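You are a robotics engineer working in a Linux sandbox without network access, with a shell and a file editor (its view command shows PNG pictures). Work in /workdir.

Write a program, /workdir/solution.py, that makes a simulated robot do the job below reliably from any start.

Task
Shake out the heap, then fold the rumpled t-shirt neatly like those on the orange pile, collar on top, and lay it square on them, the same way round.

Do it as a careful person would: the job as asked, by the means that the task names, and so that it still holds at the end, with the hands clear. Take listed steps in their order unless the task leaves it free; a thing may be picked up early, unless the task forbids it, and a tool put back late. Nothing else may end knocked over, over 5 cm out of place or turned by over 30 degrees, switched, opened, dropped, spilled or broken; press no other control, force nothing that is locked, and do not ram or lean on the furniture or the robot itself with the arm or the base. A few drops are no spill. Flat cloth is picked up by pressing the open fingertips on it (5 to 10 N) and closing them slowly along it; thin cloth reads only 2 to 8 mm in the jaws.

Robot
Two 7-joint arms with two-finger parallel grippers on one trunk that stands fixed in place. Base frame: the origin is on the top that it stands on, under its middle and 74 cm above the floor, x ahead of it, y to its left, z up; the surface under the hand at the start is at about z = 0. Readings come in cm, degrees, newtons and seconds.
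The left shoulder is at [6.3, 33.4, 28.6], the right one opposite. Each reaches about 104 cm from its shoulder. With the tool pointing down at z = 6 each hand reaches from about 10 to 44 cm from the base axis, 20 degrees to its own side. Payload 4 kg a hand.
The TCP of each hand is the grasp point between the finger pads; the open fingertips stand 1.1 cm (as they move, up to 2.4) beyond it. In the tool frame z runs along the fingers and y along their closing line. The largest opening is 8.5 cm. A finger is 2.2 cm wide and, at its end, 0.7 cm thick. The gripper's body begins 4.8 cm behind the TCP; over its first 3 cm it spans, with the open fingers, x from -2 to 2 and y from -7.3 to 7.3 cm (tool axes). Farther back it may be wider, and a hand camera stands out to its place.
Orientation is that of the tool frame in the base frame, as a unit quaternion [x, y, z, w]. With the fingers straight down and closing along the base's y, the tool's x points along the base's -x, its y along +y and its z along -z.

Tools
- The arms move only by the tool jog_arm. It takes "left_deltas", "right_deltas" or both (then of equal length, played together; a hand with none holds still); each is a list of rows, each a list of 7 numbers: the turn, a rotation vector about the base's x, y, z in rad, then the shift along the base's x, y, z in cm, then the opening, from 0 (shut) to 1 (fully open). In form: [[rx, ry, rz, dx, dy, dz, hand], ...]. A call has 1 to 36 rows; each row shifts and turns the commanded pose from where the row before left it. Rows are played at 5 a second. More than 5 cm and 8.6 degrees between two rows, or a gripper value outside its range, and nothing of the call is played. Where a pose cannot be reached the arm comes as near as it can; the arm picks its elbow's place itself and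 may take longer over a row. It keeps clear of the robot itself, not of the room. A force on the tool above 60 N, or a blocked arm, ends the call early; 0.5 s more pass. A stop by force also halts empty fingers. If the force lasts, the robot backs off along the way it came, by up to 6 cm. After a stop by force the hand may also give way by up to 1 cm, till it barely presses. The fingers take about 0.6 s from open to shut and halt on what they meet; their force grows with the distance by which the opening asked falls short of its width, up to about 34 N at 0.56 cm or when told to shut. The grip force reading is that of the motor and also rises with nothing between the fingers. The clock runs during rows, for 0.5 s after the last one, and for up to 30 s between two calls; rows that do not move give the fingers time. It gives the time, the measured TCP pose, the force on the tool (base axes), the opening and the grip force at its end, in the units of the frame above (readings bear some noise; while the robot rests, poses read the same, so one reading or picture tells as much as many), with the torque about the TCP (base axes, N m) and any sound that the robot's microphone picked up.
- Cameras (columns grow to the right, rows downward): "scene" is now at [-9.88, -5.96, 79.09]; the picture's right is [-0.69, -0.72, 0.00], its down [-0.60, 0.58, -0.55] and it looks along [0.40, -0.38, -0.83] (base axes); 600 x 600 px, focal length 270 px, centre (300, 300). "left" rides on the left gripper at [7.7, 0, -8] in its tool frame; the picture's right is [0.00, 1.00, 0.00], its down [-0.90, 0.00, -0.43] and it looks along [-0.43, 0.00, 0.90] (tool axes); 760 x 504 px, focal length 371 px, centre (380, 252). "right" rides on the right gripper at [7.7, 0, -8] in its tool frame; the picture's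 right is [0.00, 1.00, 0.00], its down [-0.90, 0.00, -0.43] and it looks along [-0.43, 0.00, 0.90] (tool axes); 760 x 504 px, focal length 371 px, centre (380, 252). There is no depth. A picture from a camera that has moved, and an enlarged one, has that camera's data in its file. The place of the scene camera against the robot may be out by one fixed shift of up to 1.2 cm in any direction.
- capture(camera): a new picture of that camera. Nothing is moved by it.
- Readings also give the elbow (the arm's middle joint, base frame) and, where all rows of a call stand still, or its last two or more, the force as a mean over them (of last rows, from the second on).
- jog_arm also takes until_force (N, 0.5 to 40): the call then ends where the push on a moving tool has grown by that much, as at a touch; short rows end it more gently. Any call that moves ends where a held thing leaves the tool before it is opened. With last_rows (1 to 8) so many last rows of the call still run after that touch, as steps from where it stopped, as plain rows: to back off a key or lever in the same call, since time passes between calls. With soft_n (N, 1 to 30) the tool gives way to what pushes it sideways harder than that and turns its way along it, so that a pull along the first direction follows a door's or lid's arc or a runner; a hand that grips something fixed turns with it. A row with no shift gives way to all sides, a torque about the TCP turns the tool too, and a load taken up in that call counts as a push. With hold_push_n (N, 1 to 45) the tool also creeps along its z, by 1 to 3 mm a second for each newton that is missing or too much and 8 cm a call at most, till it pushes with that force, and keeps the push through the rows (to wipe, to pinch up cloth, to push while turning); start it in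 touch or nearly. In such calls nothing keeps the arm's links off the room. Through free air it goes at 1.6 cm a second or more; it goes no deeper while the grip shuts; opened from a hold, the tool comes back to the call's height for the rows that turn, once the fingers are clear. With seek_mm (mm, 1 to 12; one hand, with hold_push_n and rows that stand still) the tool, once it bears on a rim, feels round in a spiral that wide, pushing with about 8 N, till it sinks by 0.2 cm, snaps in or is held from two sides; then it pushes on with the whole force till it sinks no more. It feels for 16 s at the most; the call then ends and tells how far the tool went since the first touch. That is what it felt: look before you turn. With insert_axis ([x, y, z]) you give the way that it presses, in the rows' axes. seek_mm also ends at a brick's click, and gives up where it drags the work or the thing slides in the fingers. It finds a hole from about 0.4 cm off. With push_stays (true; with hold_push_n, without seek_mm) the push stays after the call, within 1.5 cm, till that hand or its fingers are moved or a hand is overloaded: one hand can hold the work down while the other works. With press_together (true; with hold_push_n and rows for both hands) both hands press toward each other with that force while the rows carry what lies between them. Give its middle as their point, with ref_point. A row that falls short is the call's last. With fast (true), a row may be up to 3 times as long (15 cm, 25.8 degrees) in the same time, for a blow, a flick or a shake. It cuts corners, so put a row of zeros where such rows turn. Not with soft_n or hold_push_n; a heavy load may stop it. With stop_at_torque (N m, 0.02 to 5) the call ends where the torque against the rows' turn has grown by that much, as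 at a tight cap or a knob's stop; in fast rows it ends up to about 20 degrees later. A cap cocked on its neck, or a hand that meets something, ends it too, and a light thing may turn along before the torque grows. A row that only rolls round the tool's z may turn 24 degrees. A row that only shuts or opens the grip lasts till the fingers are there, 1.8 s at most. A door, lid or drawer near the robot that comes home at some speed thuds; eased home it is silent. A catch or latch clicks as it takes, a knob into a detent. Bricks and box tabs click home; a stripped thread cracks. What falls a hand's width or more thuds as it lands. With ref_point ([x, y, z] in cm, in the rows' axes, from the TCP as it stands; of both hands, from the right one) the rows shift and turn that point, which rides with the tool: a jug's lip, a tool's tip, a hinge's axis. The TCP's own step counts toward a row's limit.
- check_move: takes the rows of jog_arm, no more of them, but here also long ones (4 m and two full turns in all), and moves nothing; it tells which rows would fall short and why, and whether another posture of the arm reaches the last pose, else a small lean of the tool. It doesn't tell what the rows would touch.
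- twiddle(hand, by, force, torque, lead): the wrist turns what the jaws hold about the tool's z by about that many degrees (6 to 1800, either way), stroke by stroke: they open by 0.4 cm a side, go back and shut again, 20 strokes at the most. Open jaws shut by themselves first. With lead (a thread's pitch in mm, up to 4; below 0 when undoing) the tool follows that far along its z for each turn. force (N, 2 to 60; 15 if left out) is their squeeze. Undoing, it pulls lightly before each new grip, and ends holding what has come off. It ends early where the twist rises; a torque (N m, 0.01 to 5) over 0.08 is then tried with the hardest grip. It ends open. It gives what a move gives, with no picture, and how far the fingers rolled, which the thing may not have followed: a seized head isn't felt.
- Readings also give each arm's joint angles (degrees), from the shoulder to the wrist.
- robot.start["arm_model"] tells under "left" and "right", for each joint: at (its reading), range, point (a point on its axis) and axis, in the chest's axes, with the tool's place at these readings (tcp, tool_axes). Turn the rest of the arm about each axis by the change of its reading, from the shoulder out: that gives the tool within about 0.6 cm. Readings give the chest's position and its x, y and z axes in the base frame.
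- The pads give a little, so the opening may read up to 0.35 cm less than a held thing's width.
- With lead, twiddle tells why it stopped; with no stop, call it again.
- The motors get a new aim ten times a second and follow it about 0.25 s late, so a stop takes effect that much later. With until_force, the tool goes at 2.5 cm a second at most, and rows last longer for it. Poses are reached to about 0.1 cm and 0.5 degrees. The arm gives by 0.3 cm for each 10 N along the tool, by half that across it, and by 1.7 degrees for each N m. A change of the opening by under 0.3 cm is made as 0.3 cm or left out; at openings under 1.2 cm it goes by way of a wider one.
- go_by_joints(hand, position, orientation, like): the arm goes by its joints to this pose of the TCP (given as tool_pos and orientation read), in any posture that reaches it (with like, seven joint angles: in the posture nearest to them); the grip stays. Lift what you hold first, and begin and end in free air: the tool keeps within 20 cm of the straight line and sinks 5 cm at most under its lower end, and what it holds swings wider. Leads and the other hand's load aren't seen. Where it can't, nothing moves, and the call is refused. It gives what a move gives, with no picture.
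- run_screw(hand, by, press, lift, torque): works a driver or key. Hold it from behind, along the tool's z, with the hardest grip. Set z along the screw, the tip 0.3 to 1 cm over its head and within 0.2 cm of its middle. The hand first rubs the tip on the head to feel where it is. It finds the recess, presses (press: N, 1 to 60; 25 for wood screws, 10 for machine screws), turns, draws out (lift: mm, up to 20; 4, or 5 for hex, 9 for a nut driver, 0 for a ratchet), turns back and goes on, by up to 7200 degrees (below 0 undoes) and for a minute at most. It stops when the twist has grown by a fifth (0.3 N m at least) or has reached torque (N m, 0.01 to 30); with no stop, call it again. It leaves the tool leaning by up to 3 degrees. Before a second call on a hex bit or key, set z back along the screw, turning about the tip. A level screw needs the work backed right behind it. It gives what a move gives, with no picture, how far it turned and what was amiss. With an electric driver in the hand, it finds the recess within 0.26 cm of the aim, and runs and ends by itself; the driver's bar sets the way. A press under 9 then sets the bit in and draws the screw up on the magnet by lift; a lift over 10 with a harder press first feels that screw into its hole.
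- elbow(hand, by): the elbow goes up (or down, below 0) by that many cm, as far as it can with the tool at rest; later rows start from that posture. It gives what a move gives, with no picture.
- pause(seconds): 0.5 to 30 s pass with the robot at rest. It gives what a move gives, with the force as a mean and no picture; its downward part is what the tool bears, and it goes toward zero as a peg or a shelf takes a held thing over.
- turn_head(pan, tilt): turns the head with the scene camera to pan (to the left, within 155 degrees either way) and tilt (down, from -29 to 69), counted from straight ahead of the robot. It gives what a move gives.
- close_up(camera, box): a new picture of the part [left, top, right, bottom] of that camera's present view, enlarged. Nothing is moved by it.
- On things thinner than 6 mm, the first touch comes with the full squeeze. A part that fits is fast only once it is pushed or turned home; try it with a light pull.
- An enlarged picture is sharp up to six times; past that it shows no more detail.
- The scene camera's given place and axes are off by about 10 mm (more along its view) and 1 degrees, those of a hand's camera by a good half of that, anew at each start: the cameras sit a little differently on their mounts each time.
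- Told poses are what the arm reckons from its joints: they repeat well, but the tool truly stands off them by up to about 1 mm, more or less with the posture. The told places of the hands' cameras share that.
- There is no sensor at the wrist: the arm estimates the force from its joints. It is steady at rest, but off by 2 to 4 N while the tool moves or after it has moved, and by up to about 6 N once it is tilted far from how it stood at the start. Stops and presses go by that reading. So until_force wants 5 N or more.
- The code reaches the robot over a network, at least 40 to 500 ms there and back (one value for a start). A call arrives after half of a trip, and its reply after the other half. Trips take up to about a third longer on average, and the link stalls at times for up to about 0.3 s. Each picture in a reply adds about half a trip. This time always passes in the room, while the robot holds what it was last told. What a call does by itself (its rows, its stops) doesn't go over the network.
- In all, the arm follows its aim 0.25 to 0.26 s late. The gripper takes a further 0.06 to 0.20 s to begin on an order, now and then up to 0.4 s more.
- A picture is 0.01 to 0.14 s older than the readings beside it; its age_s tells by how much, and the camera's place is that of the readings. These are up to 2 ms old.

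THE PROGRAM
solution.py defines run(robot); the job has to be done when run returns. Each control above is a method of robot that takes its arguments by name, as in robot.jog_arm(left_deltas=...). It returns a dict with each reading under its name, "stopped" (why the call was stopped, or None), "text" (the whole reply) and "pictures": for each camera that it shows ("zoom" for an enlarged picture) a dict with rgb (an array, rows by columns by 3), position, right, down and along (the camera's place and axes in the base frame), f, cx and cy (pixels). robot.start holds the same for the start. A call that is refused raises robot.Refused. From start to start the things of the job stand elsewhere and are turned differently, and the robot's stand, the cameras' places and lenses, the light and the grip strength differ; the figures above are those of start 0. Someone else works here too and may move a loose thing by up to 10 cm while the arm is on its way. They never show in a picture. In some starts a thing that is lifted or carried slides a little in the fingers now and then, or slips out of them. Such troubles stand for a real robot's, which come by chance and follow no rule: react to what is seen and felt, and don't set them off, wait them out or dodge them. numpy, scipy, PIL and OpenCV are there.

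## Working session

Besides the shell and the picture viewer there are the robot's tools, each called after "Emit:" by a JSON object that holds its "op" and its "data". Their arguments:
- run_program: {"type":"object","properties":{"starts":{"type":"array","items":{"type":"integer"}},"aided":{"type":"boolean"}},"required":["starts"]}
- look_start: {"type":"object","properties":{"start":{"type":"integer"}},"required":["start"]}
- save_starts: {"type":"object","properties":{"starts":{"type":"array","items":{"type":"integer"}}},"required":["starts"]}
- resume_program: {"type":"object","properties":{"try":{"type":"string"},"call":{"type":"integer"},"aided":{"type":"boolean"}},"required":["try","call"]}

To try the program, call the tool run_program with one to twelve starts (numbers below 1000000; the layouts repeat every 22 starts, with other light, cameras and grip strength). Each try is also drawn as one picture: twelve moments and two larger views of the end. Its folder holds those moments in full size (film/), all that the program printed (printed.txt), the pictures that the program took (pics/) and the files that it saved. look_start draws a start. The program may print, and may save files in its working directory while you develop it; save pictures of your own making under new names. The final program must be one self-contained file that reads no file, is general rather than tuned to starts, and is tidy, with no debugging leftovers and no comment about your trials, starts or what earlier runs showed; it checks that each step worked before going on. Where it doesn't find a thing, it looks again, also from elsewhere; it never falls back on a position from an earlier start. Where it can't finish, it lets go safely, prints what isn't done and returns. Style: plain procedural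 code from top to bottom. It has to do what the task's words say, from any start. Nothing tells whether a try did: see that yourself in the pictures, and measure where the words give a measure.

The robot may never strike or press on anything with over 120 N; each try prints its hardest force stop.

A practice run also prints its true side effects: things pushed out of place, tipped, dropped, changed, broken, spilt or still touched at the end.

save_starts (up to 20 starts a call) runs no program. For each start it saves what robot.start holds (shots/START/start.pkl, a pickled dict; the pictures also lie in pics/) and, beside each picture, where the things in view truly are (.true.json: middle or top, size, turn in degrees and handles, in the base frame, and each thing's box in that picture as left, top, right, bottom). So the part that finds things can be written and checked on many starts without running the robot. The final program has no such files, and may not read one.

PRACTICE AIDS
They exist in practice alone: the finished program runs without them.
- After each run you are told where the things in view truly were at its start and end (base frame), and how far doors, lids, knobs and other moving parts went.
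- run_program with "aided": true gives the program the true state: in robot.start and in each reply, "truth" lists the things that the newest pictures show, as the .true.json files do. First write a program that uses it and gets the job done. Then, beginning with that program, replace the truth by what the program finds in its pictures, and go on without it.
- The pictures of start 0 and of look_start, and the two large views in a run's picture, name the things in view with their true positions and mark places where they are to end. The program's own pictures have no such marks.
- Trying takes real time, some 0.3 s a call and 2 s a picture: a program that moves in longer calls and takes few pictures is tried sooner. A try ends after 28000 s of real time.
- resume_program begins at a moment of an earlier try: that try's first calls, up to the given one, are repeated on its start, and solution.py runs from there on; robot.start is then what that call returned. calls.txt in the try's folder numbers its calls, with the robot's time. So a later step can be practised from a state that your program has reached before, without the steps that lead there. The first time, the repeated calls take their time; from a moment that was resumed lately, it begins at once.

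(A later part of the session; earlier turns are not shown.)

```bash
cd /workdir; cat src/40_moves.py src/50_looking.py
```

```text
# ---------------------------------------------------------------- moving

def measured_pose(hand, near_yaw):
    pose = poses_of(known.reading[hand + "_tool_pos"], Rotation.from_quat(known.reading[hand + "_orientation"]),
                    min(known.reading[hand + "_width"], FULL_OPENING))[0]
    pose[3] = near_yaw + wrap(pose[3] - near_yaw)
    return pose


def joints_now(hand):
    return np.array(known.reading[hand + "_joint angles"])


def fingertips(hand):
    pose = known.pose[hand]
    return 2 * pose[:3] - hand_point(pose)[0]


def rows_through(paths, step=4.8, turn=8.0):
    """The hands' paths, cut into equal numbers of poses a row apart."""
    counts = 1
    for path in paths.values():
        turns = tool_turn(np.vstack([path[:1], between(path, 8)]))
        turned = 8 * np.degrees((turns[1:] * turns[:-1].inv()).magnitude()).reshape(-1, 8).max(1)
        counts = np.maximum(counts, np.maximum(length(np.diff(path[:, :3], axis=0)) / step, turned / turn))
    counts = np.ceil(counts - 1e-6).astype(int)
    return {h: np.vstack([path[:1]] + [between(path[i:i + 2], n) for i, n in enumerate(counts)])
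            for h, path in paths.items()}


def from_here(paths):
    return {h: np.vstack([known.pose[h], path]) for h, path in paths.items()}


def foreseen(hand, starts, poses):
    """The joint angles at each of the poses (first axis) for each start, as the elbow drifts on the way."""
    joints = [np.atleast_2d(starts)]
    for pose in between(poses, 2):
        joints.append(stepped(hand, joints[-1], pose))
    return np.array(joints[::2])


def off_limits(hand, poses):
    """The poses, drawn back where a joint would come to its limit: for those the arm would swing its elbow about."""
    joints = foreseen(hand, joints_now(hand), poses)[:, 0]
    places, turns = chain(hand, joints)[2:]
    reached = poses_of(places, Rotation.from_matrix(turns), poses[:, 6])
    reached[:, 3] = poses[:, 3] + wrap(reached[:, 3] - poses[:, 3])
    at_limit = np.r_[False, joint_room(hand, joints[1:]).min(1) < 0.1]
    if at_limit.any(): log('! limit',hand,length(reached[:,:3]-poses[:,:3])[at_limit].max().round(1))
    return np.where(at_limit[:, None], reached, poses)


def foreseen_room(hand, starts, rows):
    """The room that the arm will have at each row, for each of its starting postures, and its joint angles."""
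    other, joints = OTHER[hand], foreseen(hand, starts, rows[hand])
    beside = present_shape(other)
    if other in rows:
        beside = arm_shape(other, rows[other], foreseen(other, joints_now(other), rows[other])[:, 0])[0]
    return np.array([clearance(hand, rows[hand], beside, joints[:, k]) for k in range(joints.shape[1])]), joints


def swing_room(hand, posture):
    """The room that the arm has while its joints go straight to the posture."""
    joints = between([joints_now(hand), posture], 12)
    places, turns = chain(hand, joints)[2:]
    poses = poses_of(places, Rotation.from_matrix(turns), known.pose[hand][6])
    strayed = length(places - known.pose[hand][:3]).max()
    return min(clearance(hand, poses, present_shape(OTHER[hand]), joints).min(), places[:, 2].min() - 5,
               (20 if known.pose[hand][6] else 6) - strayed)


@remembered
def other_postures(hand, *all_joints):
    """The postures into which the arm can swing from these joint angles, with its tool staying about where it is."""
    return [posture for posture in postures(hand, known.pose[hand]) if swing_room(hand, posture) > 1]


def plan_postures(paths):
    """(cost, postures) from which the arms keep clearest along the paths, and end with elbows up and wrists not turned over."""
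    count = len(next(iter(paths.values())))
    rows = rows_through(from_here({**paths, **{h: [known.pose[h]] * count for h in HANDS if h not in paths}}))
    total, chosen = 0, {}
    for hand in rows:
        starts = np.vstack([joints_now(hand), *other_postures(hand, *(tuple(joints_now(h)) for h in HANDS))])
        room, joints = foreseen_room(hand, starts, rows)
        cost = strain(room[:, 1:]).max(1) + 0.05 * np.maximum(abs(joints[[0, -1], :, 2]) - 45, 0).sum(0)
        cost += 25 * ((joints[-1, :, 5] < 0) & (abs(joints[-1, :, 4]) > 90))
        cost[1:] += 2.5 + 0.01 * abs(starts[1:, 2])
        total += cost.min()
        if cost.argmin():
            chosen[hand] = starts[cost.argmin()]
    return total, chosen


def ready_elbows(paths):
    """In free air: give each arm its best posture for the paths. True if they keep clear then."""
    for hand, posture in plan_postures(paths)[1].items():
        pose = known.pose[hand]
        log('   reset',hand,joints_now(hand),'->',posture)
        try:
            known.reading = known.robot.go_by_joints(hand=hand, position=pose[:3].tolist(), like=posture.tolist(),
                                                     orientation=tool_turn(pose).as_quat()[0].tolist())
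        except known.robot.Refused as e:
            log('   refused',e)
            continue
        pose[:6] = measured_pose(hand, pose[3])[:6]
    return keeps_clear(paths)


def keeps_clear(paths):
    rows = rows_through(from_here(paths))
    return not any(len(tight_rows(foreseen_room(h, joints_now(h), rows)[0][0])) for h in paths)


def tight_rows(room):
    return np.flatnonzero(room < min(-0.3, room[0] - 0.4))


def safe_rows(rows):
    """How many rows can be played before an arm comes too near the room. Elbows are raised where that helps."""
    count = len(next(iter(rows.values()))) - 1
    for hand in rows:
        for last_try in (False, True):
            room, joints = foreseen_room(hand, joints_now(hand), rows)
            tight = tight_rows(room[0])
            if not len(tight) or abs(joints[tight[0], 0, 2]) < 30:
                break
            if tight[0] > 4:
                count = min(count, tight[0] - 3)
            if tight[0] > 4 or last_try or abs(joints[0, 0, 2]) < 25:
                break
            log('   raise',hand,tight)
            known.reading = known.robot.elbow(hand=hand, by=15)
        count = min([count, *(tight_rows(room_clearance(arm_shape(hand, rows[hand], joints[:, 0])[0])) - 1)])
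    if count < 1:
        raise Failed("an arm would come too near something")
    return int(count)


def play(paths, step=4.8, checked=False, **options):
    """Play the hands' lists of poses together, in rows of at most step cm. True if they were carried out.

    Unless the paths have been checked for room already, that is done here.
    """
    turn = 24.0 if options.get("fast") else 8.0
    rows = rows_through(from_here(paths), step, turn)
    rows = rows_through({h: off_limits(h, poses) for h, poses in rows.items()}, step + 0.1, turn + 0.3)
    while len(next(iter(rows.values()))) > 1:
        ahead, deltas = {h: poses[:37] for h, poses in rows.items()}, {}
        count = len(next(iter(ahead.values()))) - 1 if checked else safe_rows(ahead)
        for hand, poses in rows.items():
            turns = tool_turn(poses[:count + 1])
            deltas[hand + "_deltas"] = np.c_[(turns[1:] * turns[:-1].inv()).as_rotvec(),
                                             np.diff(poses[:count + 1, :3], axis=0),
                                             np.clip(poses[1:count + 1, 6] / FULL_OPENING, 0, 1)].tolist()
            rows[hand], known.pose[hand] = poses[count:], poses[count].copy()
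        try:
            known.reading = known.robot.jog_arm(**deltas, **options)
        except known.robot.Refused as why:
            known.pose.update({h: poses[0].copy() for h, poses in ahead.items()})
            raise Failed(f"a move was refused ({why})")
        for hand in paths:
            known.pose[hand][:6] = measured_pose(hand, known.pose[hand][3])[:6]
        if known.reading["stopped"] or "out of reach" in known.reading["text"]:
            return False
    return True


def duration(paths):
    """About how many rows the paths (poses along the last axis but one) take."""
    legs = np.diff(paths, axis=-2)
    return np.maximum(length(legs[..., :3]) / 4.8, length(legs[..., 3:6]) / 8).sum(-1)


def detours(hand, goal, count):
    """The straight way to the goal and random ways round, each through two poses in between."""
    rng, start, shoulder = np.random.default_rng(count), known.pose[hand], known.shoulder[hand][:2]
    ways = np.tile(start + np.array([[0], [1 / 3], [2 / 3], [1]]) * (goal - start), (count, 1, 1))
    size = np.linspace(0, 1, count)[:, None, None]
    part = np.sort(rng.random((count, 2, 1)), 1)
    ways[1:, 1:3, 3:6] = (start + part * (goal - start))[1:, :, 3:6]
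    ends = np.array([start[:2], goal[:2]]) - shoulder
    ways[1::2, 1:3, :2] = shoulder + np.linspace(*length(ends), 4)[1:3, None] * unit(np.linspace(*angle(ends), 4)[1:3])
    ways[:, 1:3, :3] += size * (rng.normal(0, 11, (count, 1, 3)) + rng.normal(0, 5, (count, 2, 3)))
    ways[:, 1:3, 4:6] += size * rng.normal(0, 14, (count, 1, 2))
    ways[:, 1:3, 2] = np.maximum(ways[:, 1:3, 2], min(start[2], goal[2]))
    return ways


def clear_ways(goals):
    """Clear ways for the hands to go to their goals together, the quickest first."""
    first, last = (path_clearance({h: [end[h]] * 2 for h in goals}) for end in (known.pose, goals))
    for count, room_wanted in ((1, 1.5), (40, 1.5), (250, 1.5), (8, -99)):
        needed = np.interp(np.arange(21), [0, 7, 13, 20], np.minimum([first - 0.3, 9, 9, max(last - 0.3, -1)], room_wanted))
        ways = {h: detours(h, goals[h], count) for h in goals}
        dense = {h: between(ways[h], 7).reshape(-1, 7) for h in goals}
        room = np.min([clearance(h, dense[h], other_shape(h, dense)).reshape(count, -1) for h in goals], 0)
        for k in np.argsort(np.max([duration(w) for w in ways.values()], 0)):
            if (room[k] > needed).all() and (k or count < 10):
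                yield {h: ways[h][k, 1 if k else 3:] for h in goals}


def cheapest(plans, good_enough):
    """The plan that costs least (its first item), trying no more once one is good enough."""
    best = (np.inf,)
    for plan in plans:
        best = min(best, plan, key=lambda option: option[0])
        if best[0] < good_enough:
            break
    return best


def went(goals):
    """Bring hands to their goal poses through free air: together if they can, else one after the other. True if so."""
    least = sum(strain(clearance(h, goals[h], other_shape(h, goals)))[0] for h in goals)
    plan = cheapest(((plan_postures(way)[0] + 0.3 * k, way) for k, way in enumerate(islice(clear_ways(goals), 12))), least + 12)
    if plan[0] < np.inf and ready_elbows(plan[1]):
        if not play(plan[1]):
            raise Missed("a hand was held up on its way")
        return True
    for hand in HANDS if len(goals) == 2 else ():
        if path_clearance({hand: [goals[hand]] * 2}) > 0 and went({hand: goals[hand]}):
            return went({OTHER[hand]: goals[OTHER[hand]]})
    return False


def travel(*options):
    """Bring hands to the first of the sets of goals to which there is a clear way."""
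    if any(went(goals) for goals in options):
        return
    log('! straighten')
    for hand in HANDS:
        higher = {hand: [changed(known.pose[hand], 14 * UP)]}
        if known.pose[hand][6] and known.pose[hand][2] < 25 and path_clearance(from_here(higher)) > 0:
            play(higher)
        if abs(joints_now(hand)[2]) > 25:
            known.reading = known.robot.elbow(hand=hand, by=15)
    if any(went(goals) for goals in options):
        return
    log('! to rest')
    for hand in HANDS:
        for pose in resting_poses(hand, [known.pose[OTHER[hand]]], (), [WRIST_STRAIGHT]) if known.pose[hand][6] else ():
            if went({hand: pose}):
                break
    if not any(went(goals) for goals in options):
        raise Missed("no clear way for the hands")


def best_poses(poses, cost, count=4):
    """The few poses that cost least and differ from each other."""
    best, cost = [], cost.copy()
    for _ in range(count):
        best.append(poses[cost.argmin()])
        cost[duration(np.stack([0 * poses + best[-1], poses], 1)) < 4] = np.inf
    return best


def begin(robot):
    """Note the robot's shoulders and where its hands are."""
    known.robot, known.reading = robot, robot.start
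    known.chest = np.array(robot.start["chest position"])
    known.model = model = {h: {k: np.array(v) for k, v in robot.start["arm_model"][h].items()} for h in HANDS}
    known.shoulder = {h: known.chest + [*model[h]["point"][0][:2], model[h]["point"][1][2]] for h in HANDS}
    known.pose, known.pile = {}, None
    for hand in HANDS:
        model[hand]["range"] = model[hand]["range"] + [JOINT_MARGIN, -JOINT_MARGIN]
        heading = angle(robot.start[hand + "_tool_pos"] - known.shoulder[hand])
        known.pose[hand] = measured_pose(hand, heading + joints_now(hand)[6] * model[hand]["axis"][6][2])
    known.mount = {camera: np.zeros(6) for camera in ("scene",) + HANDS}


# ---------------------------------------------------------------- looking

PIXEL = 0.25  # cm, in plan views
CAMERA_PLACE = np.array([7.7, 0.0, -8.0])
CAMERA_SIGHT = np.array([-0.2, 0.0, 0.98])  # the middle of what the fingers leave free of a hand camera's view


def with_robot(pic, camera):
    """The picture with a mask of what the robot may hide in it."""
    balls = [between([[0, 0, 0, 6], [0, 0, 6, 6], [-1, 0, 26, 5.5], [-4, 0, 34, 3], [-11, 0, 56, 3]], 8)]
    for hand in HANDS:
        shape = np.c_[present_shape(hand)[0], RADII]
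        own = len(HAND_BALLS) if hand == camera else 0
        links = np.vstack([shape[[-8, -7, -4, -1]], [*at(shape[-1], 3), 5.0]])
        balls += [shape[own:len(HAND_BALLS)], between(links[2:] if own else links, 8)]
    balls = np.vstack(balls)
    depth = (balls[:, :3] - pic["position"]) @ pic["along"]
    balls, depth = balls[depth > balls[:, 3] + 2], depth[depth > balls[:, 3] + 2]
    rim = normed(np.cross(balls[:, None, :3] - pic["position"], at(unit(np.arange(0, 360, 20)), 0) @ [
        pic["right"], pic["down"], pic["along"]]))
    mask = np.zeros(pic["rgb"].shape[:2], np.uint8)
    for outline in project(pic, balls[:, None, :3] + (balls[:, None, 3:] + 0.4) * rim):
        cv2.fillConvexPoly(mask, np.clip(outline, -8000, 8000).astype(np.int32), 1)
    if camera != "scene":
        half = known.pose[camera][6] / 2
        to_camera = np.array([[0, 1, 0], [-0.903, 0, -0.43], [-0.43, 0, 0.903]]) * 1.0
        for side in (1, -1):
            finger = [[x, side * y, z] for x in (-1.6, 1.6) for y, z in
                      ((half - 0.5, 3), (half + 1.5, 3), (half + 3.5, -2), (8, -5), (0, -5), (half - 0.5, -3.5))]
            seen = (finger - CAMERA_PLACE) @ to_camera.T
            outline = [pic["cx"], pic["cy"]] + pic["f"] * seen[:, :2] / seen[:, 2:]
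            cv2.fillConvexPoly(mask, cv2.convexHull(outline.astype(np.int32)), 1)
    return dict(pic, robot=(mask > 0) & (redness(pic["rgb"]) < 0.3))


def take_picture(camera, points=None):
    """A new picture; of the scene camera, the part that holds the points can be had enlarged."""
    if points is None:
        pic = known.robot.capture(camera=camera)["pictures"][camera]
    else:
        pixels = project(known.scene, points)
        middle, size = (pixels.min(0) + pixels.max(0)) / 2, min(np.ptp(pixels, axis=0).max() / 2 + 4, 299)
        middle = np.clip(middle, size, 600 - size)
        box = [int(v) for v in (*(middle - size), *(middle + size))]
        pic = known.robot.close_up(camera=camera, box=box)["pictures"]["zoom"]
    return with_robot(corrected(pic, known.mount[camera]), camera)


def square(middle, size, step=PIXEL):
    steps = np.arange(-size / 2, size / 2, step)
    return np.stack(np.meshgrid(steps, steps), -1) + np.asarray(middle)[:2]


def view_of(pic, points):
    """What the picture shows at a grid of points: the colours, and what is seen and what is cloth."""
    pixels = project(pic, points)
    seen = sample((~pic["robot"]).astype(np.uint8), pixels) > 0
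    return SimpleNamespace(rgb=sample(pic["rgb"], pixels), seen=seen, pic=pic, xy=points[..., :2], z=points[0, 0, 2],
                           cloth=seen & (sample(redness(pic["rgb"]), pixels) > 0.33))


def plan_view(pic, middle, size, z):
    """The picture as seen from straight above at the height z."""
    return view_of(pic, at(square(middle, size), z))


def disc(radius):
    size = 2 * int(round(radius / PIXEL)) + 1
    return cv2.getStructuringElement(cv2.MORPH_ELLIPSE, (size, size))


def blobs(mask, least=15):
    """The mask's patches of at least so many square cm, holes filled, the largest first."""
    mask = cv2.morphologyEx(mask.astype(np.uint8), cv2.MORPH_CLOSE, disc(0.5))
    outlines = sorted(cv2.findContours(mask, cv2.RETR_EXTERNAL, cv2.CHAIN_APPROX_NONE)[0], key=cv2.contourArea)
    return [cv2.drawContours(np.zeros_like(mask), [o], 0, 1, -1) > 0
            for o in outlines[::-1] if cv2.contourArea(o) * PIXEL ** 2 >= least]


def viewing_poses(hand, target, distance, goals, not_yaws=(), slant=0.06):
    """Poses from which the hand's camera sees the target; slant is the cost of a degree off straight down."""
    heading = angle(target[:2] - known.shoulder[hand][:2])
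    poses = np.array([[0, 0, 0, heading + roll, *lean, FULL_OPENING] for roll in range(-150, 151, 20)
                      for lean in LEANS[length(LEANS) < 60]])
    axes = tool_turn(poses).as_matrix()
    sight = axes @ CAMERA_SIGHT
    poses[:, :3] = target - distance * sight - axes @ CAMERA_PLACE
    other = other_shape(hand, goals)
    cost = (strain(clearance(hand, poses, other) - 1) + slant * np.degrees(np.arccos(-sight[:, 2]))
            + 0.1 * duration(np.stack([0 * poses + known.pose[hand], poses], 1)))
    for yaw in not_yaws:
        cost += 0.2 * np.maximum(70 - abs(wrap(poses[:, 3] - yaw)), 0)
    return best_poses(poses, cost)


def aim_head(target):
    d = np.asarray(target) - known.scene["position"]
    known.reading = known.robot.turn_head(pan=float(angle(d)),
                                          tilt=float(min(angle([length(d[:2]), -d[2]]), 65)))
    known.scene = take_picture("scene")


def scene_picture(points):
    """An enlarged picture of the points from the scene camera, which turns to them if it has to."""
    if normed(points.mean(0) - known.scene["position"]) @ known.scene["along"] < 0.9:
        aim_head(points.mean(0))
    return take_picture("scene", points)


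def survey():
    """Find the walls and set the cameras right against each other. Gives the pictures that were taken."""
    shots = [(camera, with_robot(pic, camera)) for camera, pic in known.robot.start["pictures"].items()]
    known.scene = dict(shots)["scene"]
    known.room = find_corner([pic for _, pic in shots])
    yaws = {h: [known.pose[h][3]] for h in HANDS}
    for along in (20, 35):
        options = {}
        for hand in HANDS:
            side = wall_distances(known.shoulder[hand])[1] > wall_distances(known.shoulder[OTHER[hand]])[1]
            target = wall_foot(known.room, 0, along + 30.0 * side, -16.0)
            options[hand] = viewing_poses(hand, target, 45, {h: o[0] for h, o in options.items()}, yaws[hand], 0.02)
        travel(*(dict(zip(options, poses)) for poses in zip(*options.values())))
        yaws = {h: yaws[h] + [known.pose[h][3]] for h in HANDS}
        shots += [(hand, take_picture(hand)) for hand in HANDS]
        aim_head(at((wall_foot(known.room, 0, 0.0)[:2] * (0.7 if along == 20 else 0.25) + [10, 0]), 0))
        shots.append(("scene", known.scene))
    known.room, known.mount = calibrate(shots, known.room)
    known.scene = corrected(known.scene, known.mount["scene"])
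    return [corrected(pic, known.mount[camera]) for camera, pic in shots]
```

```bash
cd /workdir; cat src/60_table.py src/70_grips.py
```

```text
# ---------------------------------------------------------------- the pile and the free table

# Resting hands: how far they are out from the shoulder, how high, and how far they lean outward.
STANCES = (30, 22, 0), (40, 22, 0), (34, 36, 0), (52, 45, 45), (24, 42, 0), (50, 72, 75)
WRIST_STRAIGHT = 44, 22, 30  # from here a wrist that has turned over can turn back


def common_view(pics, middle, size, z):
    """The plan view in which cloth is only what every picture that sees the place shows as cloth."""
    views = [plan_view(pic, middle, size, z) for pic in pics]
    seen = np.sum([view.seen for view in views], 0)
    cloth = np.sum([view.cloth for view in views], 0)
    back, end = wall_distances(views[0].xy)
    on_table = (back > 0) & (end > 0) & (back < TABLE_WIDTH + 5)
    return SimpleNamespace(xy=views[0].xy, seen=seen > 0, cloth=on_table & (cloth > 0.8 * seen))


def solid(mask):
    return np.any(blobs(mask) + [mask], 0)


def printed(view, blob):
    """The white print within a patch of cloth."""
    inner = cv2.erode(blob.astype(np.uint8), disc(1.0)) > 0
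    return inner & view.seen & (redness(view.rgb) < 0.3) & (view.rgb.mean(2) > np.median(view.rgb[blob].mean(1)))


def box_of(view, blob):
    """The frame (x along the longer sides) and the size of the box round a patch, and how well it fills it."""
    blob = cv2.morphologyEx(blob.astype(np.uint8), cv2.MORPH_OPEN, disc(1.0)) > 0
    middle, size, turn = cv2.minAreaRect(view.xy[blob].astype(np.float32))
    frame = np.array([*middle, turn + 90 * (size[1] > size[0])])
    return frame, np.array(sorted(size)[::-1]), blob.sum() * PIXEL ** 2 / np.prod(size)


def table_room(xy):
    """How far points are from the table's edges, from what stands on it and from what that hides of it."""
    xy, eye = np.asarray(xy)[..., :2], known.scene["position"]
    back, end = wall_distances(xy)
    rooms = [back, end, TABLE_WIDTH - back, known.room[2] + 32 - end, xy[..., 0] + 2, pile_distance(xy)]
    for post in [known.chest, *known.shoulder.values()]:
        shadow = (post[:2] - eye[:2]) * post[2] / (eye[2] - post[2])
        along = np.clip((xy - post[:2]) @ shadow / (shadow @ shadow), 0, 1)
        rooms.append(length(xy - post[:2] - along[..., None] * shadow) - 5.5)
    return np.minimum.reduce(rooms)


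def map_reach():
    """For each hand, the most room that it can have with its fingertips at each point of a grid over the table."""
    grid = np.stack(np.meshgrid(np.arange(-20, 92, 4.0), np.arange(-88, 92, 4.0), np.arange(0, 80, 20.0),
                                indexing="ij"), -1)
    back, end = wall_distances(grid)
    known.reach = {}
    for hand in HANDS:
        near = (np.minimum(back, end) > -3) & (back < TABLE_WIDTH + 15) & (length(grid - known.shoulder[hand]) < 95)
        points = grid[near]
        heading = angle(points - known.shoulder[hand])
        best = np.full(len(points), -6.0)
        for tilt, way in [(0, 0)] + [(t, w) for t in (25, 50, 75) for w in (0, -50, 50, -100, 100, 180)]:
            for roll in (0, -70, 70, -140, 140):
                rows = np.flatnonzero((best < 4 - 0.025 * tilt) & (tilt < 30 + 1.5 * points[:, 2]))
                poses = np.c_[points[rows], heading[rows] + roll, tilt * unit(heading[rows] + way), 0 * rows]
                poses[:, :3] = hand_point(poses)
                best[rows] = np.maximum(best[rows], np.minimum(clearance(hand, poses), 4.5) - 0.025 * tilt)
        known.reach[hand] = np.full(grid.shape[:3], -6.0)
        known.reach[hand][near] = best


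def reach_cost(hand, points):
    cells = (np.asarray(points) - [-20, -88, 0]) / [4, 4, 20]
    return strain(map_coordinates(known.reach[hand], np.moveaxis(cells, -1, 0), order=1, mode="nearest") - 0.5)


def pair_cost(left, right):
    """The cost of the two hands running through these points: for their reach, and for coming near each other."""
    part = np.array([1.0, 0.75, 0.5])[:, None]
    arms = [known.shoulder[h][:2] + part * (p[..., None, :2] - known.shoulder[h][:2]) for h, p in zip(HANDS, (left, right))]
    gap = length(arms[0][..., :, None, :] - arms[1][..., None, :, :]).min((-1, -2))
    crossing = 0.15 * np.maximum(20 - gap, 0) ** 2 + 0.2 * np.maximum(right[..., 1] - left[..., 1] + 2, 0) ** 2
    return (reach_cost("left", left).max(-1) + reach_cost("right", right).max(-1) + crossing.max(-1)
            + brushing_cost(left, right))


def covered(outline):
    """Points a few cm apart that cover the polygon."""
    outline = np.array(outline, float)
    rim = np.vstack([between([a, b], int(length(b - a) / 6) + 1) for a, b in zip(outline, np.roll(outline, -1, 0))])
    return np.vstack([rim] + [rim.mean(0) + part * (rim[::n] - rim.mean(0)) for part, n in ((0.7, 2), (0.35, 4))])


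def crowding_cost(points, margin):
    """The cost of cloth lying at the points with less than the margin round it; most of all, on the pile."""
    room, from_pile = table_room(points), pile_distance(points).min(-1)
    return (0.25 * np.maximum(margin - room.min(-1), 0) ** 2 + np.maximum(-room, 0).sum(-1) - 0.05 * room.min(-1)
            + 2 * np.maximum(3 - from_pile, 0) ** 2 + 20 * np.maximum(-from_pile, 0))


def best_frames(lying, reach, count=1, margin=3.0, apart=5.0):
    """(cost, frame) of the best places for a motion that leaves cloth within the outline; reach gives its own cost."""
    lying = np.asarray(lying, float)
    spots = np.stack(np.meshgrid(np.arange(-20, 90, 2.0), np.arange(-80, 80, 2.0)), -1).reshape(-1, 2)
    spots = spots[table_room(spots) > 4]
    frames = np.c_[np.repeat(spots, 36, 0), np.tile(np.arange(0, 360, 10), len(spots))]
    frames[:, :2] = placed(-lying.mean(0, keepdims=True), frames)[:, 0]
    room = table_room(placed(lying, frames)).min(1)
    frames = frames[room > min(room.max(), margin) - 9]
    cost = reach(frames)
    kept = np.argsort(cost + crowding_cost(placed(lying, frames), margin))[:4000]
    frames, cost = frames[kept], cost[kept] + crowding_cost(placed(covered(lying), frames[kept]), margin)
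    middles, best = placed(lying.mean(0, keepdims=True), frames)[:, 0], []
    for _ in range(count):
        k = cost.argmin()
        best.append((cost[k], frames[k]))
        cost[length(middles - middles[k]) + abs(wrap(frames[:, 2] - frames[k, 2])) / 4 < apart] = np.inf
    return best


def refined(cost_of, cost, frame, middle):
    """(cost, frame) after shifting the frame and turning it about the middle in small steps, as long as that pays."""
    steps = [*at(1.5 * unit(np.arange(0, 360, 60)), 0), 4 * UP, -4 * UP]
    for _ in range(40):
        for step in steps:
            tried = frame + step
            tried[:2] += placed([middle], frame)[0] + step[:2] - placed([middle], tried)[0]
            tried_cost = cost_of(tried)
            if tried_cost < cost - 1:
                cost, frame, steps = tried_cost, tried, sorted(steps, key=lambda other: -other @ step)
                break
        else:
            break
    return cost, frame


def resting_poses(hand, beside, spots=(), stances=STANCES):
    """Poses well clear of the other arm at the poses beside, which hide few of the spots."""
    poses = np.array([[*at(known.shoulder[hand][:2] + out * unit(heading), z), heading + roll, *(tilt * unit(heading)),
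                       PINCH_OPENING]
                      for out, z, tilt in stances for heading in range(-100, 101, 10) for roll in (-80, 0, 80)])
    room = np.min([clearance(hand, poses, other) for other in arm_shape(OTHER[hand], beside)[0]], 0)
    cost = strain(room - 1) + 0.15 * duration(np.stack([0 * poses + known.pose[hand], poses], 1))
    cost += 0.1 * np.maximum(20 - SIGNS[hand] * poses[:, 1], 0)
    if len(spots):
        balls = arm_shape(hand, poses)[0] - known.scene["position"]
        along = balls @ normed(spots - known.scene["position"]).T
        cost += 120 * (length(balls)[..., None] ** 2 - along ** 2 < (RADII[:, None] + 1) ** 2).any(1).mean(1)
    return best_poses(poses, cost)


def make_way(hand, path):
    """Take the other hand, if it is free, out of the way of this hand's path."""
    other, path = OTHER[hand], np.vstack([path[0], between(path, 2)])
    beside = clearance(hand, path, present_shape(other))
    if known.pose[other][6] and (beside < np.minimum(clearance(hand, path), 6)).any():
        travel(*({other: pose} for pose in resting_poses(other, np.vstack([known.pose[hand], path]))))


def look_down(target, size, z, hands=HANDS, distance=42):
    """A plan view round the target from whichever of the free hands can look down on it best."""
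    target = at(target, z)
    hand = min(hands, key=lambda h: reach_cost(h, target[None] + 30 * UP)[0] + 0.05 * length(target - known.pose[h][:3]))
    other, asides = OTHER[hand], [{}]
    if other in hands and length(known.pose[other][:2] - target[:2]) < 0.5 * size + 10:
        above = [[*at(target, 30), angle(target - known.shoulder[hand]), 0, 0, FULL_OPENING]]
        asides = [{other: pose} for pose in resting_poses(other, above)[:3]] + asides
    travel(*({**aside, hand: pose} for aside in asides for pose in viewing_poses(hand, target, distance, aside)[:5 - len(asides)]))
    return plan_view(take_picture(hand), target, size, z)


def stand_back(middle, radius):
    """Take both arms out of the scene camera's sight of the table round the middle."""
    spots = at(middle[:2] + covered(radius * unit(np.arange(0, 360, 45))), 0)
    spots = spots[table_room(spots) > 0]
    rights = resting_poses("right", [[36, 55, 22, 35, 0, 0, 0]], spots)
    lefts = resting_poses("left", rights[0], spots)
    travel(*({"left": left, "right": right} for left, right in zip(lefts, rights)))


def watch(middle, size, z):
    """A plan view round the middle from the scene camera, with both arms out of its sight."""
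    stand_back(middle, 0.4 * size)
    return plan_view(scene_picture(at(middle[:2] + 0.5 * size * unit(np.arange(0, 360, 30)), z)), middle, size, z)


def print_height(pics, middle):
    """The height at which the pictures agree best on what lies round the middle."""
    heights, agreement = np.arange(0.6, 10, 0.2), []
    for z in heights:
        views = [plan_view(pic, middle, 14, z) for pic in pics]
        greys = [redness(view.rgb).ravel() for view in views if view.seen.mean() > 0.9]
        agreement.append(np.corrcoef(greys).mean() if len(greys) > 1 else 0)
    return heights[np.argmax(agreement)]


def measured_pile(view, heap):
    """Note the pile's frame (x toward its collar), size and face from a plan view of its top. True if it is seen."""
    own = length(view.xy - view.xy.mean((0, 1))) < length(view.xy - heap) + 4
    found = blobs(cv2.morphologyEx(solid(view.cloth & own).astype(np.uint8), cv2.MORPH_OPEN, disc(3)), 250)
    if not found or not printed(view, found[0]).any() or box_of(view, found[0])[2] < 0.85:
        return False
    known.pile, known.pile_size, _ = box_of(view, found[0])
    if within(view.xy[printed(view, found[0])], known.pile)[:, 0].mean() > 0:
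        known.pile[2] += 180
    known.pile_face = face(view.pic, view.z, known.pile)
    log('! pile at',known.pile,known.pile_size,round(100*_),known.pile_top); dbg(view,'pile',found[0])
    return True


def face(pic, z, frame, size=18):
    """How orange the picture is on a square at the height z round the frame's origin, in the frame's axes."""
    pixels = project(pic, at(placed(square((0, 0), size), frame), z))
    return cv2.GaussianBlur(sample(redness(pic["rgb"]), pixels), (0, 0), 0.4 / PIXEL)


def find_face(pic, z, wanted, near):
    """(likeness, frame) of the place near the frame that looks most like the wanted face."""
    image, grid, matches = face(pic, z, near, 64), square((0, 0), 42), []
    grain = 0.03 * np.random.default_rng(0).random(grid.shape[:2], np.float32)  # a blank area would match anything
    for turn in range(-30, 31):
        turned = sample(image, (placed(grid, [0, 0, turn]) + 32) / PIXEL) + grain
        _, likeness, _, cell = cv2.minMaxLoc(cv2.matchTemplate(turned, wanted, cv2.TM_CCOEFF_NORMED))
        frame = near + [0, 0, turn]
        matches.append((likeness, np.array([*placed([PIXEL * np.array(cell) - 12], frame)[0], frame[2]])))
    return max(matches, key=lambda match: match[0])


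def follow_pile(pic, least=0.0):
    """Note where the pile is now, if it has moved by at least so many cm. False if its top is not seen."""
    likeness, frame = find_face(pic, known.pile_top, known.pile_face, known.pile)
    moved = length((frame - known.pile) / [1, 1, 4])
    seen = likeness > 0.75 and plan_view(pic, frame, 16, known.pile_top).seen.mean() > 0.9
    log('! pile' if moved>1.5 and seen or not least else 'pile',round(100*likeness),within(frame[:2],known.pile),frame[2]-known.pile[2])
    if seen and moved >= least:
        known.pile = frame
        for places in (stackers, first_fold_places, spread_places) if moved > 2.5 else ():
            places.cache_clear()
    return seen


def find_pile_and_heap(pics):
    """Tell the pile from the heap, measure the pile from above, and note the heap's middle. Looks about as needed."""
    for along in (20.0, 45.0, 70.0, 30.0):
        view = common_view(pics, (30, 0), 170, 3.0)
        cores = blobs(cv2.morphologyEx(solid(view.cloth).astype(np.uint8), cv2.MORPH_OPEN, disc(4)), 120)[:2]
        if len(cores) == 2:
            cores.sort(key=lambda blob: -box_of(view, blob)[2] * blob.sum() ** 0.25)
            middles = [view.xy[blob].mean(0) for blob in cores]
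            for pile, known.shirt in (middles, middles[::-1]):
                pics = [look_down(pile, 44, 4.0).pic] + pics
                known.pile_top = print_height(pics, pile)
                if measured_pile(plan_view(pics[0], pile, 44, known.pile_top), known.shirt):
                    return
        pics = [look_down(wall_foot(known.room, 0, along, -40.0), 60, 0, distance=50).pic] + pics
    raise Failed("the pile and the heap were not both found")

# ---------------------------------------------------------------- gripping and carrying cloth

INSET = 3.3  # cm from the cloth's edge to where the fingers meet in a pinch
CARRY = 6  # the number of points from a pinch to where the cloth hangs


def holds(hand):
    return known.pose[hand][6] == 0 and known.reading[hand + "_width"] > 0.1


def approach(paths, poses):
    """Bring the hands over the poses, with their elbows ready for the paths."""
    above = {}
    for hand, pose in poses.items():
        shifts = at(np.vstack([[0, 0], 4 * unit(np.arange(0, 360, 45))]), 8)
        options = changed(np.tile(pose, (len(shifts), 1)), shifts)
        beside = other_shape(hand, {**poses, **above}) if len(poses) == 2 else None
        above[hand] = options[np.argmin(strain(clearance(hand, options, beside)) + 0.3 * length(shifts[:, :2]))]
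        if len(poses) == 1:
            make_way(hand, np.vstack([above[hand], paths[hand]]))
    travel(above)
    ready_elbows(paths)


def release(hands, onward=(0, 0)):
    """Open the fingers, brush the held bit of cloth on by that much (for all hands or each), and take them out of it."""
    options = []
    for part, rise in ((1, 0.3), (1, 3), (0.5, 0.3), (0.5, 3), (0, 0.3), (0, 3)) if hands else ():
        paths = {}
        for hand, brush in zip(hands, np.broadcast_to(onward, (len(hands), 2))):
            _, across, along = tool_turn(known.pose[hand]).as_matrix()[0].T
            pose = changed(known.pose[hand], abs(across[2]) * PINCH_OPENING / 2 * UP, PINCH_OPENING)
            brushed = changed(pose, part * at(brush, 0))
            paths[hand] = [pose, pose, brushed, changed(brushed, 7 * normed(rise * UP - along))]
        rows = rows_through(from_here(paths))
        options.append((min(0.5, *(foreseen_room(h, joints_now(h), rows)[0][0, 1:].min() for h in hands)), paths))
        if options[-1][0] == 0.5:
            break
    if options:
        play(max(options, key=lambda option: option[0])[1], 3.5, checked=True)


def pinch(paths, outward, thickness=0.1):
    """Press the open fingertips on the cloth at the start of the paths and close them slowly along it.

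    The inner finger stays where it is. The outer one, lower by the pressed cloth's thickness, sweeps the cloth in
    to it. If a hand comes up empty, all let go again.
    """
    tipped = np.r_[0, 0, 0, 0, -np.degrees(thickness / PINCH_OPENING) * unit(outward), 0]
    paths = {h: np.vstack([path[0] + tipped, path[1:]]) for h, path in paths.items()}
    for path in paths.values():
        path[0, :3] = hand_point(path[0])[0] + path[0, :3] - hand_point(path[0] - tipped)[0]
    poses = {h: opened(paths[h][0], outward)[0] for h in paths}
    approach(paths, poses)
    play({h: [changed(poses[h], (z + thickness) * UP) for z in (3.5, 0.5)] for h in paths})
    parts = np.r_[0, 0, 0, 0, np.linspace(0, 1, 8), 1, 1]
    play({h: [changed(known.pose[h], k * at(paths[h][0, :2] - poses[h][:2], 0), (1 - k) * PINCH_OPENING)
              for k in parts] for h in paths}, hold_push_n=8)
    log('PINCH',[known.reading[h+'_width'] for h in paths])
    if not all(holds(hand) and known.reading[hand + "_width"] < 2.2 for hand in paths):
        snap('missed',25)
        release(paths)
        raise Missed("the fingers did not shut on cloth")


def follow(paths, step=4.8, **options):
    """Play the paths of hands that hold cloth."""
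    done = play({h: changed(path, opening=0) for h, path in paths.items()}, step, **options)
    if not all(holds(hand) for hand in paths):
        raise Failed("the shirt slipped from the fingers")
    if not done and known.reading["stopped"]:
        raise Failed("a hand was held up with the shirt in it")


def settle(hands):
    follow({h: [known.pose[h]] * 4 for h in hands})


def shake(hands, times=1):
    """Shake the hanging shirt with quick strokes down and up."""
    strokes = [{h: [changed(known.pose[h], z * UP) for z in (rise, rise, 0, 0) * times] for h in hands} for rise in (-11, 11)]
    follow(max(strokes, key=lambda paths: min(path_clearance(paths), 0)), 14, fast=True)


def stretch(most):
    """Draw the hands apart, step by step, until the cloth between them is taut. Gives the span that it has then."""
    least_pull = 2.0
    while True:
        apart = fingertips("left") - fingertips("right")
        pull = np.subtract(known.reading["right_force"], known.reading["left_force"]) @ normed(apart) / 2
        log('  stretch',round(length(apart),1),round(pull,1))
        if pull > least_pull + 2.5:
            return length(apart) - 3
        least_pull = np.clip(pull, 0, least_pull)
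        wider = {h: [changed(known.pose[h], 1.3 * sign * normed(apart))] * 2 for h, sign in SIGNS.items()}
        wider = {h: path[:1] for h, path in wider.items() if path_clearance({h: path}) > 0}
        if length(apart) > most - 1.3 or not wider:
            return length(apart)
        follow(wider)
        if length(fingertips("left") - fingertips("right")) < length(apart) + 0.5:
            return length(apart)


def plan_carry(starts, ends, outward=None, slack=15, turn=None):
    """(cost, paths) to lift cloth at the starts, carry it to the first of the ends, and go on through the others."""
    here, there = np.array(list(starts.values())), np.array([ends[h][0] for h in starts])
    if turn is None:
        before, after = (wrap(angle(p["left"] - p["right"]) - 90) for p in (starts, {h: ends[h][0] for h in ends}))
        turn = after - before
    spin = Rotation.from_rotvec(np.radians(turn) * UP)
    parts, rises = np.array([0, 0, 0, 0.3, 0.65, 1]), np.array([0, 0.15, 0.55, 0.9, 1, 1])
    offsets = here - here.mean(0), spin.inv().apply(there - there.mean(0))
    points = np.array([here.mean(0) + k * (there - here).mean(0)
                       + Rotation.from_rotvec(np.radians(k[0] * turn) * UP).apply((1 - k) * offsets[0] + k * offsets[1])
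                       for k in np.c_[parts, parts, rises]])
    turns, bow = np.r_[parts, np.ones(len(next(iter(ends.values()))) - 1)] * turn, np.array([[0, 0, 0.3, 1, 1, 0]]).T
    return cheapest((plan_strokes({h: np.vstack([points[:, i] + bow * bulge, ends[h][1:]]) for i, h in enumerate(starts)},
                                  outward, slack, turns) for bulge in ([0, 0, 0], [7, 0, 0], [0, 0, -5], [14, 0, -3], [-7, 0, 0])), 45)


def carry(paths, step=4.8):
    """Lift the cloth along the first part of the paths. Gives the rest of them."""
    if not keeps_clear({h: path[1:3] for h, path in paths.items()}):
        log('! straight up')
        follow({h: [changed(known.pose[h], 0.7 * (path[2, 2] - known.pose[h][2]) * UP)] for h, path in paths.items()}, step)
        paths = {h: path[[0, 2, *range(2, len(path))]] for h, path in paths.items()}
        ready_elbows({h: path[2:] for h, path in paths.items()})
    for start, end in ((1, 3), (3, CARRY)):
        follow({h: path[start:end] for h, path in paths.items()}, step)
        ready_elbows({h: path[end - 1:] for h, path in paths.items()})
    return {h: path[CARRY - 1:] for h, path in paths.items()}
```

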